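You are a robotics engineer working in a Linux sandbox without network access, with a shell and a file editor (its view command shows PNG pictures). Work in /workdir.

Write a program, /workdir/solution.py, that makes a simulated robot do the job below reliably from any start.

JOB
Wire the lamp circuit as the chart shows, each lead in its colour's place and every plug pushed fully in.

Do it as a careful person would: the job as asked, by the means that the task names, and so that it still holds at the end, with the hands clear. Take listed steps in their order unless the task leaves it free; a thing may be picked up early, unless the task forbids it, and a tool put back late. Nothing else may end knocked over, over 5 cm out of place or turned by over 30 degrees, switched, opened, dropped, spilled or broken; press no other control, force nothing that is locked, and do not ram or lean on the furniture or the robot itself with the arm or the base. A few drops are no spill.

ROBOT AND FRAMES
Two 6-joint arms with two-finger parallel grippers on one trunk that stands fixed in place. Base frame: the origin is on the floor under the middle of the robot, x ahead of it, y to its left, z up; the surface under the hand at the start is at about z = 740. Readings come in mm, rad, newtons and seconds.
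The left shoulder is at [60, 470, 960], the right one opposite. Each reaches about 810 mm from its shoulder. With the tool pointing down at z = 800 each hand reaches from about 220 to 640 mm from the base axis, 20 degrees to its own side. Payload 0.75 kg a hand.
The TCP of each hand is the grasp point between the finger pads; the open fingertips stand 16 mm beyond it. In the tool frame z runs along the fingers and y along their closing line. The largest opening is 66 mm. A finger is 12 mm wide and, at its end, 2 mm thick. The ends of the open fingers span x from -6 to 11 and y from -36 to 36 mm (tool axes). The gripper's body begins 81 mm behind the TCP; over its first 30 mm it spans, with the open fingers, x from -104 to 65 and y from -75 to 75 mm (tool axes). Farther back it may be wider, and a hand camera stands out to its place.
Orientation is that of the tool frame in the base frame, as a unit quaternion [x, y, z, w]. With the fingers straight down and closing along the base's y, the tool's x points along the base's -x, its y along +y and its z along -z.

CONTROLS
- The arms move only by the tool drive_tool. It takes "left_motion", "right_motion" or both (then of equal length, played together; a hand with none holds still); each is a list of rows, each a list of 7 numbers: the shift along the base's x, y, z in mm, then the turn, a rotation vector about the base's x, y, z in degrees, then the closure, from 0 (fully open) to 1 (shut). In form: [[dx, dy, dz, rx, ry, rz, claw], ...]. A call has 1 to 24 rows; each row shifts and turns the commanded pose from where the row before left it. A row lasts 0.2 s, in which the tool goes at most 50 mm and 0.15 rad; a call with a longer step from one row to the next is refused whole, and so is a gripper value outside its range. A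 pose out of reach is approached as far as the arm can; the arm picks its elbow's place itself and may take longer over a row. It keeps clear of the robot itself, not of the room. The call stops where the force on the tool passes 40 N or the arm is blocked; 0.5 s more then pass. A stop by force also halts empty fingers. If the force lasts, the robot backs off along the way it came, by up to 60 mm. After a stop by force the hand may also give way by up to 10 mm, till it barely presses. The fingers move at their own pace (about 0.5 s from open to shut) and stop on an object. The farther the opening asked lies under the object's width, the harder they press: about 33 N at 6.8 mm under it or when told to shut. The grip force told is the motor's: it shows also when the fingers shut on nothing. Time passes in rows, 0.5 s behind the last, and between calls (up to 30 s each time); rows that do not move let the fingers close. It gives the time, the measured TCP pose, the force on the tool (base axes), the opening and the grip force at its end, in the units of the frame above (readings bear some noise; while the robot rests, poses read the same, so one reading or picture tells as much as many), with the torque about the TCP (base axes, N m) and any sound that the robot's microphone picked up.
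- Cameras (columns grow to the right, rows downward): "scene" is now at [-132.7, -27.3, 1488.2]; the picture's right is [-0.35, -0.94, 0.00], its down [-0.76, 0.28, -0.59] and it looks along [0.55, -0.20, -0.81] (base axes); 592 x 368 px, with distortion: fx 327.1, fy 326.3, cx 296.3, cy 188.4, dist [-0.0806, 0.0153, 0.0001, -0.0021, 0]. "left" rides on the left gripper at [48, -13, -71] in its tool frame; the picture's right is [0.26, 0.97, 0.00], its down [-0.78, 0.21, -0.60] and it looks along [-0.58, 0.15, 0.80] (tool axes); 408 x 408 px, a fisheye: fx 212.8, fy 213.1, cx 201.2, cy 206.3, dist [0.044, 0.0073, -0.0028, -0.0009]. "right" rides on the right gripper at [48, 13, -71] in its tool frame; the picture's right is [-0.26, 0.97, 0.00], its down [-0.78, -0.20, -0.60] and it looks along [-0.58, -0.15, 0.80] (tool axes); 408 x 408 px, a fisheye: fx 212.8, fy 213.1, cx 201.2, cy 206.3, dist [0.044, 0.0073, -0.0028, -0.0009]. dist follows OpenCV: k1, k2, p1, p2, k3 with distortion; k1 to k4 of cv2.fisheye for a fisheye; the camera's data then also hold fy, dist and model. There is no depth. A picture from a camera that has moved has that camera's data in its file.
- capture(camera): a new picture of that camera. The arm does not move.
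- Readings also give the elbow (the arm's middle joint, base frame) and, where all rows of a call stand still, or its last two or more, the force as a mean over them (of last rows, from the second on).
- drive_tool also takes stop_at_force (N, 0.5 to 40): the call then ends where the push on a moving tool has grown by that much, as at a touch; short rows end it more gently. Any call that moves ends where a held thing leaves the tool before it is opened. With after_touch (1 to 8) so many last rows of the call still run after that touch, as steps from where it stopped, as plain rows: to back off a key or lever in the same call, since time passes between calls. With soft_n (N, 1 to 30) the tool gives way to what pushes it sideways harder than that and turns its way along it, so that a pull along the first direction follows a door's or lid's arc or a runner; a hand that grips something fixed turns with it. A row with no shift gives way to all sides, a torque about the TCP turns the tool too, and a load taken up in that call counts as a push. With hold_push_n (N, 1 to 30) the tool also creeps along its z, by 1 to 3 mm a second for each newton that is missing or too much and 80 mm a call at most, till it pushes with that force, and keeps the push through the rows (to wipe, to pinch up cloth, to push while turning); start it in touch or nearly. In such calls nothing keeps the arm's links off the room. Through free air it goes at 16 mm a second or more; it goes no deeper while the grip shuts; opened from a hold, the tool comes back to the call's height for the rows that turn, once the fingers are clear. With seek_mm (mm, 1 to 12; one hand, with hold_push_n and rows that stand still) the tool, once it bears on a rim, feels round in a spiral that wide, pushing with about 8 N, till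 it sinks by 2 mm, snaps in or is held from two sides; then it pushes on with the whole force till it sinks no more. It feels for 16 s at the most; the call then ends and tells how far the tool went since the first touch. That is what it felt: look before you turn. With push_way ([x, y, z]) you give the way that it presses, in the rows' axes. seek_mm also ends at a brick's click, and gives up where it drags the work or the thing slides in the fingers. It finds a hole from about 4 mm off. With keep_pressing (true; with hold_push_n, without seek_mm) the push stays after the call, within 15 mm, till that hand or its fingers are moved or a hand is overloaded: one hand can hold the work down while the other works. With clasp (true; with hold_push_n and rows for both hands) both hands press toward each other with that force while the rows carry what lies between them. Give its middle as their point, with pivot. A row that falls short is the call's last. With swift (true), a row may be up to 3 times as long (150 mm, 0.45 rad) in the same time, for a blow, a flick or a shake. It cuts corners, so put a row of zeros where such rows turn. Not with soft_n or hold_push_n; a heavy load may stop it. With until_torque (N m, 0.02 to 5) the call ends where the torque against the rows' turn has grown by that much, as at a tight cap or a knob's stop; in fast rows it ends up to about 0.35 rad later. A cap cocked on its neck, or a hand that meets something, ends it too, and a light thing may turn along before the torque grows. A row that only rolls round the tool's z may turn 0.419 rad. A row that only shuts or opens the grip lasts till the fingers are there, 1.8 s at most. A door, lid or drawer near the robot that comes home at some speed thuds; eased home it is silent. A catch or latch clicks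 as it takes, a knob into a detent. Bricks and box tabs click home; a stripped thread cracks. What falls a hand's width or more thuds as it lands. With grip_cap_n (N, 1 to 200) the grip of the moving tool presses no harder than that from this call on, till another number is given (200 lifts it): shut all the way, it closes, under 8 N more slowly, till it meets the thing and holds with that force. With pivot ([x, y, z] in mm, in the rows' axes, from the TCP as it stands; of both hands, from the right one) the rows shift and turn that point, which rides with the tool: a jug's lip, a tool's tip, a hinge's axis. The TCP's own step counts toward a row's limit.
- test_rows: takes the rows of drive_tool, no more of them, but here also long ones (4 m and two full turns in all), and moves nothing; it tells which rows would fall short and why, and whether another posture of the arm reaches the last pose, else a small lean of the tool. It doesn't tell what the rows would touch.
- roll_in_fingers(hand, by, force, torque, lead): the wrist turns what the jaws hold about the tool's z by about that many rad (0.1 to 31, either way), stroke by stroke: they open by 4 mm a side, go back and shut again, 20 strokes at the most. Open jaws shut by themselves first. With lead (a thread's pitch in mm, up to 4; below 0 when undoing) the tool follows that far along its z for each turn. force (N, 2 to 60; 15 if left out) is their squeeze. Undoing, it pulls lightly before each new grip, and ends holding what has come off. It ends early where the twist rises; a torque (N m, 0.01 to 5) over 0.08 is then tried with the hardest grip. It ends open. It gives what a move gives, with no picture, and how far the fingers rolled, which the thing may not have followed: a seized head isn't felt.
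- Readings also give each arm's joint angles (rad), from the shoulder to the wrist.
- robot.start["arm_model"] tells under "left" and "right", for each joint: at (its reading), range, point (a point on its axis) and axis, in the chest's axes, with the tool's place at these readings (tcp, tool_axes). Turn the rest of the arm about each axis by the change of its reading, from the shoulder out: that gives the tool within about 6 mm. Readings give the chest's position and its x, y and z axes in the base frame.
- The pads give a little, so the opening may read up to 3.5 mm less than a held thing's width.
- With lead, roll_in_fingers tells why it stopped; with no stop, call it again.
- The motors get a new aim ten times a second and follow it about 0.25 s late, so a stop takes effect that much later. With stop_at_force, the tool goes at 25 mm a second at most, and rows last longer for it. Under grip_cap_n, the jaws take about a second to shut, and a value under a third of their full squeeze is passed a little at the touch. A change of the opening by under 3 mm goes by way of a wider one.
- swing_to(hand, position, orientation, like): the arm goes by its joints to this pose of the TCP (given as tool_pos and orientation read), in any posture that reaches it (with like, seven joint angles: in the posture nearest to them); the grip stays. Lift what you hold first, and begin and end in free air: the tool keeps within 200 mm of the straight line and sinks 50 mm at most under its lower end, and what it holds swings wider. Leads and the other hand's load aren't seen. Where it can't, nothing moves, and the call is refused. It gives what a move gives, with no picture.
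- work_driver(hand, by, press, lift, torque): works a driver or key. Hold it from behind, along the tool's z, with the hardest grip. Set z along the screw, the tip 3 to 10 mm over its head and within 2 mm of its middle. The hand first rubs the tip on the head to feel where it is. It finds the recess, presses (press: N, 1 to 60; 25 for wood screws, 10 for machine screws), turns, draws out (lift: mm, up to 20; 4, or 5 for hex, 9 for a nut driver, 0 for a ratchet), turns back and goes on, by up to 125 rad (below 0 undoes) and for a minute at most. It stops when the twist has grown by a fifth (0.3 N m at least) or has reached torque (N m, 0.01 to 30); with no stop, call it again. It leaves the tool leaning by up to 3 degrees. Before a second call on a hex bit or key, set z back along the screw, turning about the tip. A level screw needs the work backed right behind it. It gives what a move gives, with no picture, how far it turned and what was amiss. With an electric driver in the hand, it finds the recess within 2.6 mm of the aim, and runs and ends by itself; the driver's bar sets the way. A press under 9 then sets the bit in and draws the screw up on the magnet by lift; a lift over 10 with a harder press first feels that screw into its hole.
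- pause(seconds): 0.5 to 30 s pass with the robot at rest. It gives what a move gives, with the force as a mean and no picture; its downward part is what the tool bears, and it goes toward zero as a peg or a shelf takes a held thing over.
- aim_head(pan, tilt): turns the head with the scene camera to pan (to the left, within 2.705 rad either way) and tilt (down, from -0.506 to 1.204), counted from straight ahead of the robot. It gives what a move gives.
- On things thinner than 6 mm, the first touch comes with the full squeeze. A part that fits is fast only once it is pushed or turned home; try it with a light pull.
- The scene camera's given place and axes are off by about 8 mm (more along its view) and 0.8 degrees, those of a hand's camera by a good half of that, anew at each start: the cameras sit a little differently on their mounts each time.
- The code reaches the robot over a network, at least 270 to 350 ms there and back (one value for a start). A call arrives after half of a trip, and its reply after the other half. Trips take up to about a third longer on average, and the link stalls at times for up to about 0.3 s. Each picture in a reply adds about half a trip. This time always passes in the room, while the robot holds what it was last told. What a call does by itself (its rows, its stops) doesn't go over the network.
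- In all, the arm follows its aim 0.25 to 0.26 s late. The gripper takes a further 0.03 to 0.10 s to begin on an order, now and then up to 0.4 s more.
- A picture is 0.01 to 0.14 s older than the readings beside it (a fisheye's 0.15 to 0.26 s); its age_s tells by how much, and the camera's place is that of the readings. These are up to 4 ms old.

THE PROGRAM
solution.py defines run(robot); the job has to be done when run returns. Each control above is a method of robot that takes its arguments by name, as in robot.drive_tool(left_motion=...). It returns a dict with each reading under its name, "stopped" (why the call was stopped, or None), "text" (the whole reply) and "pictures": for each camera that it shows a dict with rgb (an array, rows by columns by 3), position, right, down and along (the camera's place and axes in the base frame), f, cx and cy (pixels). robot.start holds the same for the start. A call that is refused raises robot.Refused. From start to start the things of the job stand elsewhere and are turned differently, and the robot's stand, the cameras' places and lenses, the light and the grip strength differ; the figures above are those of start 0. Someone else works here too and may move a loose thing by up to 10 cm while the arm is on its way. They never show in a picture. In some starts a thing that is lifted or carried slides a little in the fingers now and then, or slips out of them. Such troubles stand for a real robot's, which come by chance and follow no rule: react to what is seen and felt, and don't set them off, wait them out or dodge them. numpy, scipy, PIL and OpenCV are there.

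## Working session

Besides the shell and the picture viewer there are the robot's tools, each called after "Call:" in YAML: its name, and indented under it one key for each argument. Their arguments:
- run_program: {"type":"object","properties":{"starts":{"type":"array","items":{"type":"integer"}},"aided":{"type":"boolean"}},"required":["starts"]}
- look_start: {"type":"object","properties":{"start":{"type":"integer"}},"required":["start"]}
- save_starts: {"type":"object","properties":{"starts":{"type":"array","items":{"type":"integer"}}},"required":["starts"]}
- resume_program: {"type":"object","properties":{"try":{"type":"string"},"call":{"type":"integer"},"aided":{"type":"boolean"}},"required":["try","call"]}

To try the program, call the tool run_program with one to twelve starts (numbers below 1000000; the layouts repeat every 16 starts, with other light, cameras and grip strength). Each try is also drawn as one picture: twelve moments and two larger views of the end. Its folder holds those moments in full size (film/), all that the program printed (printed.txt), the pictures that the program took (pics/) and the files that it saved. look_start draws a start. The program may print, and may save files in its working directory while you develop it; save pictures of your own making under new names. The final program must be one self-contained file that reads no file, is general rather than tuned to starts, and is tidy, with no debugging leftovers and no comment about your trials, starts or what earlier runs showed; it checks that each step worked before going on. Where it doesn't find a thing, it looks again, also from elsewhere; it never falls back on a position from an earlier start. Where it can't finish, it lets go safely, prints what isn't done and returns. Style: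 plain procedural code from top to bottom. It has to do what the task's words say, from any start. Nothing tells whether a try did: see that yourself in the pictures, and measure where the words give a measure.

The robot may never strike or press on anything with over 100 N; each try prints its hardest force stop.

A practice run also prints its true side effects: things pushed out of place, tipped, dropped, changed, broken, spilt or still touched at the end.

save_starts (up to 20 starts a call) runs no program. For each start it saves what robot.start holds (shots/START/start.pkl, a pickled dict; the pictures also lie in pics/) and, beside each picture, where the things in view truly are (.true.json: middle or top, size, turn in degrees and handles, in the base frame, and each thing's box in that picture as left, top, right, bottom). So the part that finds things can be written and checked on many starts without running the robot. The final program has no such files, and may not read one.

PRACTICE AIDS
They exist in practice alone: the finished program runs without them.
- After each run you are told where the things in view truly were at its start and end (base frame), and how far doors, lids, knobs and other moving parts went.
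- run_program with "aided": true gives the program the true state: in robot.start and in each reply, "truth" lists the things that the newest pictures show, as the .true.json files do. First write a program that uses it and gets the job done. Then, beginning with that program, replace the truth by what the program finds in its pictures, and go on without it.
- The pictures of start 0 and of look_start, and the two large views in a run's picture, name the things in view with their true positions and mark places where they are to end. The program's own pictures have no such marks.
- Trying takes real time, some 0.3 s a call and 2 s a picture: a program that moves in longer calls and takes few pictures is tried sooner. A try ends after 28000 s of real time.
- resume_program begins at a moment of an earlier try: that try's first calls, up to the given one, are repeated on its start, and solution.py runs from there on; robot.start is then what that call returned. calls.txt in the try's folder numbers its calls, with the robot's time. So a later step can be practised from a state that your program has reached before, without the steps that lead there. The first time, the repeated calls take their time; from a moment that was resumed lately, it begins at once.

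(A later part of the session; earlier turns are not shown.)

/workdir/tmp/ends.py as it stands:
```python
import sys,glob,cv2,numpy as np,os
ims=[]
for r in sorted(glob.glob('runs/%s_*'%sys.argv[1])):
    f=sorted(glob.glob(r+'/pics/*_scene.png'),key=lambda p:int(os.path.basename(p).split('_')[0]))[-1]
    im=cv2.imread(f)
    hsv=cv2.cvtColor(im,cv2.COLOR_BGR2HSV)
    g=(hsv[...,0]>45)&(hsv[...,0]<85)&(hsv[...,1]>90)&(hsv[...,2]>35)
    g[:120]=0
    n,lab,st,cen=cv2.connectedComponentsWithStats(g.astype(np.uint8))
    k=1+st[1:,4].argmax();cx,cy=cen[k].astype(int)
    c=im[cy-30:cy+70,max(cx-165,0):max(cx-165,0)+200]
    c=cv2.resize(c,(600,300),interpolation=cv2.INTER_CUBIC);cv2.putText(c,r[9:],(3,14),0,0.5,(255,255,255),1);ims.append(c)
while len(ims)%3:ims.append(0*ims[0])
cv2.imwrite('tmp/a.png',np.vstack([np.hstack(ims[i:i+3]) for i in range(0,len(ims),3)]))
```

Call:
run_program:
  starts: [256,257,258,259,261,264,266,267,276,278,313,327]

```text
start 256: the program ran to its end; ended at 559 s after 351 calls; force stops 0; side effects: none; picture: runs/035_start256/film.png
truly, at the start (base frame, mm): red test lead middle [275.0, 137.0, 743.0]; red banana plug middle [364.0, 204.0, 746.0], turned -99.0 degrees; red banana plug middle [338.0, 46.0, 746.0], turned -99.0 degrees; yellow test lead middle [247.0, 108.0, 742.0]; yellow banana plug middle [356.0, 237.0, 746.0], turned -89.0 degrees; yellow banana plug middle [360.0, -17.0, 746.0], turned -89.0 degrees; blue test lead middle [277.0, -165.0, 743.0]; blue banana plug middle [374.0, -111.0, 746.0], turned -107.0 degrees; blue banana plug middle [326.0, -264.0, 746.0], turned -107.0 degrees; black test lead middle [266.0, -192.0, 742.0]; black banana plug middle [381.0, -68.0, 746.0],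 turned -92.0 degrees; black banana plug middle [373.0, -322.0, 746.0], turned -92.0 degrees; ammeter middle [500.0, -100.0, 802.0], turned -90.0 degrees; lamp box middle [500.0, -242.0, 800.0], turned -90.0 degrees; battery supply middle [493.0, 55.0, 795.0], turned -92.0 degrees; switch box middle [500.0, 197.0, 780.0], turned -90.0 degrees
truly, at the end (base frame, mm): red test lead middle [341.0, 131.0, 770.0]; red banana plug middle [428.0, 175.0, 782.0], turned -90.0 degrees; red banana plug middle [421.0, 82.0, 782.0], turned -92.0 degrees; yellow test lead middle [328.0, 72.0, 755.0]; yellow banana plug middle [428.0, 219.0, 782.0], turned -90.0 degrees; yellow banana plug middle [428.0, -76.0, 782.0], turned -90.0 degrees; blue test lead middle [345.0, -170.0, 770.0]; blue banana plug middle [428.0, -124.0, 782.0], turned -90.0 degrees; blue banana plug middle [428.0, -220.0, 782.0], turned -90.0 degrees; black test lead middle [326.0, -113.0, 756.0]; black banana plug middle [419.0, 34.0, 782.0], turned -92.0 degrees; black banana plug middle [428.0, -264.0, 782.0], turned -90.0 degrees; red t-shirt middle [506.0, -569.0, 774.0]; lamp box middle [501.0, -242.0, 800.0], turned -90.0 degrees; switch box middle [501.0, 197.0, 780.0], turned -90.0 degrees; ammeter middle [501.0, -100.0, 802.0], turned -90.0 degrees

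start 257: the program ran to its end; ended at 635 s after 400 calls; force stops 0; side effects: none; picture: runs/035_start257/film.png
truly, at the start (base frame, mm): red test lead middle [305.0, 253.0, 743.0]; red banana plug middle [402.0, 307.0, 746.0], turned -107.0 degrees; red banana plug middle [354.0, 154.0, 746.0], turned -107.0 degrees; yellow test lead middle [270.0, 242.0, 742.0]; yellow banana plug middle [392.0, 357.0, 746.0], turned -95.0 degrees; yellow banana plug middle [368.0, 104.0, 746.0], turned -95.0 degrees; blue test lead middle [306.0, -104.0, 743.0]; blue banana plug middle [368.0, -12.0, 746.0], turned -80.0 degrees; blue banana plug middle [395.0, -170.0, 746.0], turned -80.0 degrees; black test lead middle [277.0, -22.0, 742.0]; black banana plug middle [435.0, 37.0, 746.0], turned -119.0 degrees; black banana plug middle [313.0, -186.0, 746.0], turned -119.0 degrees; ammeter middle [545.0, 4.0, 802.0], turned -91.0 degrees; lamp box middle [548.0, -141.0, 800.0], turned -93.0 degrees; switch box middle [544.0, 303.0, 780.0], turned -85.0 degrees; battery supply middle [550.0, 155.0, 795.0], turned -90.0 degrees
truly, at the end (base frame, mm): red test lead middle [395.0, 233.0, 771.0]; red banana plug middle [478.0, 286.0, 782.0], turned -90.0 degrees; red banana plug middle [478.0, 179.0, 782.0], turned -90.0 degrees; yellow test lead middle [378.0, 179.0, 757.0]; yellow banana plug middle [477.0, 329.0, 782.0], turned -90.0 degrees; yellow banana plug middle [478.0, 28.0, 782.0], turned -90.0 degrees; blue test lead middle [395.0, -68.0, 769.0]; blue banana plug middle [478.0, -20.0, 782.0], turned -90.0 degrees; blue banana plug middle [478.0, -121.0, 782.0], turned -90.0 degrees; black test lead middle [379.0, -17.0, 755.0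]; black banana plug middle [478.0, 131.0, 782.0], turned -90.0 degrees; black banana plug middle [478.0, -164.0, 782.0], turned -90.0 degrees; red t-shirt middle [556.0, -469.0, 774.0]; switch box middle [550.0, 307.0, 780.0], turned -90.0 degrees; battery supply middle [550.0, 155.0, 795.0], turned -90.0 degrees

start 258: the program ran to its end; ended at 537 s after 339 calls; force stops 0; side effects: none; picture: runs/035_start258/film.png
truly, at the start (base frame, mm): red test lead middle [399.0, 180.0, 743.0]; red banana plug middle [482.0, 253.0, 746.0], turned -94.0 degrees; red banana plug middle [469.0, 94.0, 746.0], turned -94.0 degrees; yellow test lead middle [360.0, 173.0, 742.0]; yellow banana plug middle [457.0, 311.0, 746.0], turned -84.0 degrees; yellow banana plug middle [484.0, 58.0, 746.0], turned -84.0 degrees; blue test lead middle [379.0, -108.0, 743.0]; blue banana plug middle [476.0, -54.0, 746.0], turned -107.0 degrees; blue banana plug middle [429.0, -207.0, 746.0], turned -107.0 degrees; black test lead middle [334.0, -122.0, 742.0]; black banana plug middle [443.0, 6.0, 746.0], turned -89.0 degrees; black banana plug middle [447.0, -248.0, 746.0], turned -89.0 degrees; battery supply middle [600.0, 105.0, 795.0], turned -90.0 degrees; switch box middle [591.0, 254.0, 780.0], turned -87.0 degrees; ammeter middle [600.0, -50.0, 802.0], turned -90.0 degrees; lamp box middle [592.0, -190.0, 800.0], turned -91.0 degrees
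truly, at the end (base frame, mm): red test lead middle [445.0, 183.0, 771.0]; red banana plug middle [528.0, 237.0, 782.0], turned -90.0 degrees; red banana plug middle [528.0, 129.0, 782.0], turned -90.0 degrees; yellow test lead middle [431.0, 127.0, 758.0]; yellow banana plug middle [528.0, 281.0, 782.0], turned -90.0 degrees; yellow banana plug middle [528.0, -26.0, 782.0], turned -90.0 degrees; blue test lead middle [445.0, -120.0, 771.0]; blue banana plug middle [528.0, -74.0, 782.0], turned -90.0 degrees; blue banana plug middle [528.0, -170.0, 782.0], turned -90.0 degrees; black test lead middle [429.0, -67.0, 755.0]; black banana plug middle [528.0, 81.0, 782.0], turned -90.0 degrees; black banana plug middle [528.0, -214.0, 782.0], turned -90.0 degrees; red t-shirt middle [606.0, -519.0, 774.0]; switch box middle [601.0, 259.0, 780.0], turned -90.0 degrees

start 259: the program ran to its end; ended at 503 s after 330 calls; force stops 0; side effects: none; picture: runs/035_start259/film.png
truly, at the start (base frame, mm): red test lead middle [278.0, 92.0, 743.0]; red banana plug middle [367.0, 158.0, 746.0], turned -100.0 degrees; red banana plug middle [340.0, 0.0, 746.0], turned -100.0 degrees; yellow test lead middle [253.0, 68.0, 742.0]; yellow banana plug middle [348.0, 207.0, 746.0], turned -83.0 degrees; yellow banana plug middle [378.0, -45.0, 746.0], turned -83.0 degrees; blue test lead middle [288.0, -233.0, 743.0]; blue banana plug middle [367.0, -155.0, 746.0], turned -91.0 degrees; blue banana plug middle [363.0, -315.0, 746.0], turned -91.0 degrees; black test lead middle [261.0, -259.0, 742.0]; black banana plug middle [362.0, -123.0, 746.0], turned -86.0 degrees; black banana plug middle [381.0, -377.0, 746.0], turned -86.0 degrees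; ammeter middle [493.0, -151.0, 802.0], turned -94.0 degrees; lamp box middle [500.0, -292.0, 800.0], turned -90.0 degrees; battery supply middle [500.0, 5.0, 795.0], turned -90.0 degrees; switch box middle [496.0, 155.0, 780.0], turned -92.0 degrees
truly, at the end (base frame, mm): red test lead middle [345.0, 80.0, 770.0]; red banana plug middle [428.0, 132.0, 782.0], turned -90.0 degrees; red banana plug middle [428.0, 29.0, 782.0], turned -90.0 degrees; yellow test lead middle [327.0, 33.0, 755.0]; yellow banana plug middle [428.0, 176.0, 782.0], turned -90.0 degrees; yellow banana plug middle [426.0, -122.0, 782.0], turned -94.0 degrees; blue test lead middle [342.0, -218.0, 771.0]; blue banana plug middle [422.0, -170.0, 782.0], turned -94.0 degrees; blue banana plug middle [428.0, -270.0, 782.0], turned -90.0 degrees; black test lead middle [329.0, -167.0, 756.0]; black banana plug middle [428.0, -19.0, 782.0], turned -90.0 degrees; black banana plug middle [428.0, -314.0, 782.0], turned -90.0 degrees; lamp box middle [501.0, -292.0, 800.0], turned -90.0 degrees; red t-shirt middle [506.0, -619.0, 774.0]; ammeter middle [496.0, -151.0, 802.0], turned -94.0 degrees; switch box middle [501.0, 154.0, 780.0], turned -90.0 degrees

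start 261: the program ran to its end; ended at 557 s after 346 calls; force stops 0; side effects: none; picture: runs/035_start261/film.png
truly, at the start (base frame, mm): red test lead middle [318.0, 212.0, 743.0]; red banana plug middle [396.0, 291.0, 746.0], turned -90.0 degrees; red banana plug middle [395.0, 131.0, 746.0], turned -90.0 degrees; yellow test lead middle [314.0, 215.0, 742.0]; yellow banana plug middle [417.0, 349.0, 746.0], turned -86.0 degrees; yellow banana plug middle [433.0, 95.0, 746.0], turned -86.0 degrees; blue test lead middle [333.0, -104.0, 743.0]; blue banana plug middle [393.0, -11.0, 746.0], turned -79.0 degrees; blue banana plug middle [424.0, -168.0, 746.0], turned -79.0 degrees; black test lead middle [274.0, -81.0, 742.0]; black banana plug middle [402.0, 28.0, 746.0], turned -98.0 degrees; black banana plug middle [365.0, -223.0, 746.0], turned -98.0 degrees; switch box middle [539.0, 297.0, 780.0], turned -89.0 degrees; battery supply middle [550.0, 155.0, 795.0], turned -90.0 degrees; ammeter middle [550.0, 0.0, 802.0], turned -90.0 degrees; lamp box middle [537.0, -135.0, 800.0], turned -89.0 degrees
truly, at the end (base frame, mm): red test lead middle [395.0, 229.0, 771.0]; red banana plug middle [478.0, 280.0, 782.0], turned -90.0 degrees; red banana plug middle [478.0, 179.0, 782.0], turned -90.0 degrees; yellow test lead middle [379.0, 178.0, 755.0]; yellow banana plug middle [478.0, 324.0, 782.0], turned -90.0 degrees; yellow banana plug middle [478.0, 24.0, 782.0], turned -90.0 degrees; blue test lead middle [394.0, -70.0, 773.0]; blue banana plug middle [478.0, -24.0, 782.0], turned -90.0 degrees; blue banana plug middle [477.0, -119.0, 782.0], turned -89.0 degrees; black test lead middle [379.0, -17.0, 756.0];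 black banana plug middle [478.0, 131.0, 782.0], turned -90.0 degrees; black banana plug middle [478.0, -162.0, 782.0], turned -89.0 degrees; red t-shirt middle [556.0, -469.0, 774.0]; switch box middle [551.0, 302.0, 780.0], turned -90.0 degrees; battery supply middle [550.0, 155.0, 795.0], turned -90.0 degrees

start 264: the program ran to its end; ended at 498 s after 313 calls; force stops 0; side effects: none; picture: runs/035_start264/film.png
truly, at the start (base frame, mm): red test lead middle [351.0, 202.0, 743.0]; red banana plug middle [412.0, 295.0, 746.0], turned -79.0 degrees; red banana plug middle [442.0, 138.0, 746.0], turned -79.0 degrees; yellow test lead middle [327.0, 188.0, 742.0]; yellow banana plug middle [410.0, 335.0, 746.0], turned -78.0 degrees; yellow banana plug middle [462.0, 86.0, 746.0], turned -78.0 degrees; blue test lead middle [368.0, -74.0, 743.0]; blue banana plug middle [455.0, -5.0, 746.0], turned -97.0 degrees; blue banana plug middle [434.0, -163.0, 746.0], turned -97.0 degrees; black test lead middle [314.0, -99.0, 742.0]; black banana plug middle [413.0, 37.0, 746.0], turned -85.0 degrees; black banana plug middle [436.0, -216.0, 746.0], turned -85.0 degrees; battery supply middle [600.0, 155.0, 795.0], turned -90.0 degrees; switch box middle [596.0, 297.0, 780.0], turned -85.0 degrees; ammeter middle [588.0, 0.0, 802.0], turned -91.0 degrees; lamp box middle [600.0, -142.0, 800.0], turned -90.0 degrees
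truly, at the end (base frame, mm): red test lead middle [445.0, 229.0, 770.0]; red banana plug middle [528.0, 280.0, 782.0], turned -90.0 degrees; red banana plug middle [528.0, 179.0, 782.0], turned -90.0 degrees; yellow test lead middle [426.0, 179.0, 755.0]; yellow banana plug middle [528.0, 323.0, 782.0], turned -90.0 degrees; yellow banana plug middle [526.0, 30.0, 782.0], turned -93.0 degrees; blue test lead middle [443.0, -66.0, 771.0]; blue banana plug middle [523.0, -17.0, 782.0], turned -94.0 degrees; blue banana plug middle [528.0, -120.0, 782.0], turned -90.0 degrees; black test lead middle [427.0, -14.0, 757.0]; black banana plug middle [527.0, 131.0, 782.0], turned -90.0 degrees; black banana plug middle [528.0, -164.0, 782.0], turned -90.0 degrees; red t-shirt middle [606.0, -469.0, 774.0]; switch box middle [601.0, 302.0, 780.0], turned -90.0 degrees

start 266: the program ran to its end; ended at 580 s after 386 calls; force stops 0; side effects: none; picture: runs/035_start266/film.png
truly, at the start (base frame, mm): red test lead middle [381.0, 106.0, 743.0]; red banana plug middle [445.0, 196.0, 746.0], turned -81.0 degrees; red banana plug middle [469.0, 38.0, 746.0], turned -81.0 degrees; yellow test lead middle [348.0, 106.0, 742.0]; yellow banana plug middle [456.0, 235.0, 746.0], turned -89.0 degrees; yellow banana plug middle [463.0, -19.0, 746.0], turned -89.0 degrees; blue test lead middle [355.0, -171.0, 743.0]; blue banana plug middle [447.0, -110.0, 746.0], turned -103.0 degrees; blue banana plug middle [412.0, -266.0, 746.0], turned -103.0 degrees; black test lead middle [348.0, -189.0, 742.0]; black banana plug middle [467.0, -69.0, 746.0], turned -94.0 degrees; black banana plug middle [450.0, -322.0, 746.0], turned -94.0 degrees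; ammeter middle [585.0, -93.0, 802.0], turned -90.0 degrees; battery supply middle [600.0, 55.0, 795.0], turned -90.0 degrees; switch box middle [597.0, 201.0, 780.0], turned -92.0 degrees; lamp box middle [600.0, -242.0, 800.0], turned -90.0 degrees
truly, at the end (base frame, mm): red test lead middle [444.0, 128.0, 771.0]; red banana plug middle [528.0, 177.0, 782.0], turned -90.0 degrees; red banana plug middle [528.0, 79.0, 782.0], turned -90.0 degrees; yellow test lead middle [421.0, 77.0, 755.0]; yellow banana plug middle [528.0, 221.0, 782.0], turned -90.0 degrees; yellow banana plug middle [514.0, -71.0, 782.0], turned -89.0 degrees; blue test lead middle [438.0, -171.0, 771.0]; blue banana plug middle [515.0, -119.0, 782.0], turned -89.0 degrees; blue banana plug middle [528.0, -220.0, 782.0], turned -90.0 degrees; black test lead middle [426.0, -114.0, 760.0]; black banana plug middle [528.0, 31.0, 782.0], turned -90.0 degrees; black banana plug middle [528.0, -264.0, 782.0], turned -90.0 degrees; red t-shirt middle [606.0, -569.0, 774.0]; lamp box middle [601.0, -242.0, 800.0], turned -90.0 degrees

start 267: the program ran to its end; ended at 519 s after 342 calls; force stops 0; side effects: none; picture: runs/035_start267/film.png
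truly, at the start (base frame, mm): red test lead middle [288.0, 239.0, 743.0]; red banana plug middle [360.0, 323.0, 746.0], turned -87.0 degrees; red banana plug middle [368.0, 163.0, 746.0], turned -87.0 degrees; yellow test lead middle [239.0, 261.0, 742.0]; yellow banana plug middle [360.0, 378.0, 746.0], turned -95.0 degrees; yellow banana plug middle [339.0, 125.0, 746.0], turned -95.0 degrees; blue test lead middle [237.0, 4.0, 743.0]; blue banana plug middle [314.0, 78.0, 746.0], turned -94.0 degrees; blue banana plug middle [314.0, -81.0, 746.0], turned -94.0 degrees; black test lead middle [255.0, -78.0, 743.0]; black banana plug middle [382.0, 34.0, 746.0], turned -97.0 degrees; black banana plug middle [350.0, -219.0, 746.0], turned -97.0 degrees; ammeter middle [499.0, -4.0, 802.0], turned -89.0 degrees; lamp box middle [496.0, -154.0, 800.0], turned -96.0 degrees; switch box middle [489.0, 302.0, 780.0], turned -86.0 degrees; battery supply middle [490.0, 161.0, 795.0], turned -87.0 degrees
truly, at the end (base frame, mm): red test lead middle [340.0, 230.0, 767.0]; red banana plug middle [427.0, 281.0, 782.0], turned -90.0 degrees; red banana plug middle [416.0, 181.0, 782.0], turned -87.0 degrees; yellow test lead middle [327.0, 173.0, 764.0]; yellow banana plug middle [427.0, 325.0, 782.0], turned -89.0 degrees; yellow banana plug middle [428.0, 20.0, 782.0], turned -90.0 degrees; blue test lead middle [345.0, -69.0, 766.0]; blue banana plug middle [428.0, -28.0, 782.0], turned -90.0 degrees; blue banana plug middle [426.0, -127.0, 782.0], turned -95.0 degrees; black test lead middle [326.0, -25.0, 760.0]; black banana plug middle [419.0, 133.0, 782.0], turned -86.0 degrees; black banana plug middle [422.0, -171.0, 782.0], turned -95.0 degrees; red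 t-shirt middle [506.0, -469.0, 774.0]; switch box middle [500.0, 304.0, 780.0], turned -89.0 degrees; battery supply middle [490.0, 161.0, 795.0], turned -87.0 degrees; lamp box middle [497.0, -155.0, 800.0], turned -95.0 degrees

start 276: the program ran to its end; ended at 480 s after 316 calls; force stops 0; side effects: none; picture: runs/035_start276/film.png
truly, at the start (base frame, mm): red test lead middle [311.0, 145.0, 743.0]; red banana plug middle [396.0, 217.0, 746.0], turned -96.0 degrees; red banana plug middle [378.0, 57.0, 746.0], turned -96.0 degrees; yellow test lead middle [278.0, 135.0, 742.0]; yellow banana plug middle [380.0, 270.0, 746.0], turned -86.0 degrees; yellow banana plug middle [398.0, 16.0, 746.0], turned -86.0 degrees; blue test lead middle [301.0, -168.0, 743.0]; blue banana plug middle [354.0, -71.0, 746.0], turned -75.0 degrees; blue banana plug middle [396.0, -226.0, 746.0], turned -75.0 degrees; black test lead middle [234.0, -164.0, 742.0]; black banana plug middle [336.0, -29.0, 746.0], turned -86.0 degrees; black banana plug middle [353.0, -283.0, 746.0], turned -86.0 degrees; switch box middle [543.0, 197.0, 780.0], turned -92.0 degrees; battery supply middle [548.0, 53.0, 795.0], turned -92.0 degrees; ammeter middle [548.0, -103.0, 802.0], turned -89.0 degrees; lamp box middle [550.0, -242.0, 800.0], turned -90.0 degrees
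truly, at the end (base frame, mm): red test lead middle [393.0, 130.0, 771.0]; red banana plug middle [476.0, 179.0, 782.0], turned -93.0 degrees; red banana plug middle [476.0, 79.0, 782.0], turned -91.0 degrees; yellow test lead middle [380.0, 70.0, 756.0]; yellow banana plug middle [477.0, 222.0, 782.0], turned -92.0 degrees; yellow banana plug middle [475.0, -82.0, 782.0], turned -88.0 degrees; blue test lead middle [393.0, -175.0, 772.0]; blue banana plug middle [477.0, -130.0, 782.0], turned -89.0 degrees; blue banana plug middle [478.0, -220.0, 782.0], turned -90.0 degrees; black test lead middle [377.0, -116.0, 756.0]; black banana plug middle [475.0, 31.0, 782.0], turned -91.0 degrees; black banana plug middle [478.0, -264.0, 782.0], turned -90.0 degrees; red t-shirt middle [556.0, -569.0, 774.0]; lamp box middle [551.0, -242.0, 800.0], turned -90.0 degrees; switch box middle [549.0, 198.0, 780.0], turned -92.0 degrees

start 278: the program ran to its end; ended at 633 s after 396 calls; force stops 0; side effects: none; picture: runs/035_start278/film.png
truly, at the start (base frame, mm): red test lead middle [381.0, 89.0, 743.0]; red banana plug middle [410.0, 196.0, 746.0], turned -61.0 degrees; red banana plug middle [487.0, 56.0, 746.0], turned -61.0 degrees; yellow test lead middle [338.0, 141.0, 742.0]; yellow banana plug middle [472.0, 243.0, 746.0], turned -101.0 degrees; yellow banana plug middle [422.0, -6.0, 746.0], turned -101.0 degrees; blue test lead middle [360.0, -170.0, 743.0]; blue banana plug middle [465.0, -133.0, 746.0], turned -117.0 degrees; blue banana plug middle [392.0, -276.0, 746.0], turned -117.0 degrees; black test lead middle [337.0, -220.0, 742.0]; black banana plug middle [422.0, -74.0, 746.0], turned -79.0 degrees; black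 banana plug middle [470.0, -324.0, 746.0], turned -79.0 degrees; ammeter middle [591.0, -94.0, 802.0], turned -90.0 degrees; lamp box middle [596.0, -242.0, 800.0], turned -89.0 degrees; battery supply middle [600.0, 55.0, 795.0], turned -90.0 degrees; switch box middle [593.0, 194.0, 780.0], turned -84.0 degrees
truly, at the end (base frame, mm): red test lead middle [445.0, 128.0, 770.0]; red banana plug middle [528.0, 176.0, 782.0], turned -90.0 degrees; red banana plug middle [528.0, 79.0, 782.0], turned -90.0 degrees; yellow test lead middle [427.0, 77.0, 757.0]; yellow banana plug middle [528.0, 219.0, 782.0], turned -90.0 degrees; yellow banana plug middle [528.0, -72.0, 782.0], turned -90.0 degrees; blue test lead middle [445.0, -169.0, 771.0]; blue banana plug middle [528.0, -119.0, 782.0], turned -90.0 degrees; blue banana plug middle [528.0, -221.0, 782.0], turned -89.0 degrees; black test lead middle [430.0, -116.0, 756.0]; black banana plug middle [528.0, 31.0, 782.0], turned -90.0 degrees; black banana plug middle [528.0, -264.0, 782.0], turned -90.0 degrees; red t-shirt middle [606.0, -569.0, 774.0]; lamp box middle [600.0, -242.0, 800.0], turned -90.0 degrees

start 313: the program ran to its end; ended at 570 s after 369 calls; force stops 0; side effects: none; picture: runs/035_start313/film.png
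truly, at the start (base frame, mm): red test lead middle [289.0, 265.0, 743.0]; red banana plug middle [339.0, 364.0, 746.0], turned -73.0 degrees; red banana plug middle [386.0, 211.0, 746.0], turned -73.0 degrees; yellow test lead middle [215.0, 277.0, 742.0]; yellow banana plug middle [321.0, 409.0, 746.0], turned -88.0 degrees; yellow banana plug middle [332.0, 155.0, 746.0], turned -87.0 degrees; blue test lead middle [212.0, -14.0, 743.0]; blue banana plug middle [283.0, 71.0, 746.0], turned -86.0 degrees; blue banana plug middle [294.0, -89.0, 746.0], turned -86.0 degrees; black test lead middle [215.0, -1.0, 742.0]; black banana plug middle [334.0, 118.0, 746.0], turned -94.0 degrees; black banana plug middle [317.0, -135.0, 746.0], turned -94.0 degrees; ammeter middle [493.0, 51.0, 802.0], turned -92.0 degrees; lamp box middle [495.0, -90.0, 800.0], turned -95.0 degrees; switch box middle [500.0, 347.0, 780.0], turned -90.0 degrees; battery supply middle [500.0, 205.0, 795.0], turned -90.0 degrees
truly, at the end (base frame, mm): red test lead middle [344.0, 277.0, 771.0]; red banana plug middle [428.0, 325.0, 782.0], turned -90.0 degrees; red banana plug middle [427.0, 229.0, 782.0], turned -90.0 degrees; yellow test lead middle [327.0, 224.0, 757.0]; yellow banana plug middle [428.0, 369.0, 782.0], turned -90.0 degrees; yellow banana plug middle [428.0, 77.0, 782.0], turned -91.0 degrees; blue test lead middle [344.0, -14.0, 771.0]; blue banana plug middle [428.0, 29.0, 782.0], turned -90.0 degrees; blue banana plug middle [427.0, -66.0, 782.0], turned -92.0 degrees; black test lead middle [325.0, 37.0, 756.0]; black banana plug middle [428.0, 181.0, 782.0], turned -90.0 degrees; black banana plug middle [425.0, -109.0, 782.0], turned -93.0 degrees; switch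 box middle [501.0, 347.0, 780.0], turned -90.0 degrees; red t-shirt middle [506.0, -419.0, 774.0]; battery supply middle [500.0, 205.0, 795.0], turned -90.0 degrees

start 327: the program ran to its end; ended at 548 s after 360 calls; force stops 0; side effects: none; picture: runs/035_start327/film.png
truly, at the start (base frame, mm): red test lead middle [303.0, 95.0, 743.0]; red banana plug middle [382.0, 173.0, 746.0], turned -92.0 degrees; red banana plug middle [378.0, 13.0, 746.0], turned -92.0 degrees; yellow test lead middle [270.0, 102.0, 742.0]; yellow banana plug middle [386.0, 225.0, 746.0], turned -92.0 degrees; yellow banana plug middle [377.0, -29.0, 746.0], turned -92.0 degrees; blue test lead middle [207.0, -214.0, 745.0]; blue banana plug middle [283.0, -132.0, 746.0], turned -88.0 degrees; blue banana plug middle [284.0, -292.0, 746.0], turned -88.0 degrees; black test lead middle [252.0, -201.0, 742.0]; black banana plug middle [365.0, -76.0, 746.0], turned -91.0 degrees; black banana plug middle [360.0, -330.0, 746.0], turned -91.0 degrees; battery supply middle [500.0, 5.0, 795.0], turned -90.0 degrees; switch box middle [487.0, 150.0, 780.0], turned -90.0 degrees; ammeter middle [500.0, -150.0, 802.0], turned -90.0 degrees; lamp box middle [500.0, -292.0, 800.0], turned -90.0 degrees
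truly, at the end (base frame, mm): red test lead middle [345.0, 80.0, 771.0]; red banana plug middle [428.0, 132.0, 782.0], turned -90.0 degrees; red banana plug middle [428.0, 29.0, 782.0], turned -90.0 degrees; yellow test lead middle [329.0, 25.0, 757.0]; yellow banana plug middle [428.0, 176.0, 782.0], turned -90.0 degrees; yellow banana plug middle [428.0, -126.0, 782.0], turned -90.0 degrees; blue test lead middle [345.0, -221.0, 771.0]; blue banana plug middle [428.0, -174.0, 782.0], turned -90.0 degrees; blue banana plug middle [428.0, -270.0, 782.0], turned -90.0 degrees; black test lead middle [329.0, -166.0, 755.0]; black banana plug middle [427.0, -19.0, 782.0], turned -90.0 degrees; black banana plug middle [428.0, -314.0, 782.0], turned -90.0 degrees; lamp box middle [501.0, -292.0, 800.0], turned -90.0 degrees; red t-shirt middle [506.0, -619.0, 774.0]; switch box middle [501.0, 154.0, 780.0], turned -90.0 degrees; ammeter middle [501.0, -150.0, 802.0], turned -90.0 degrees
```

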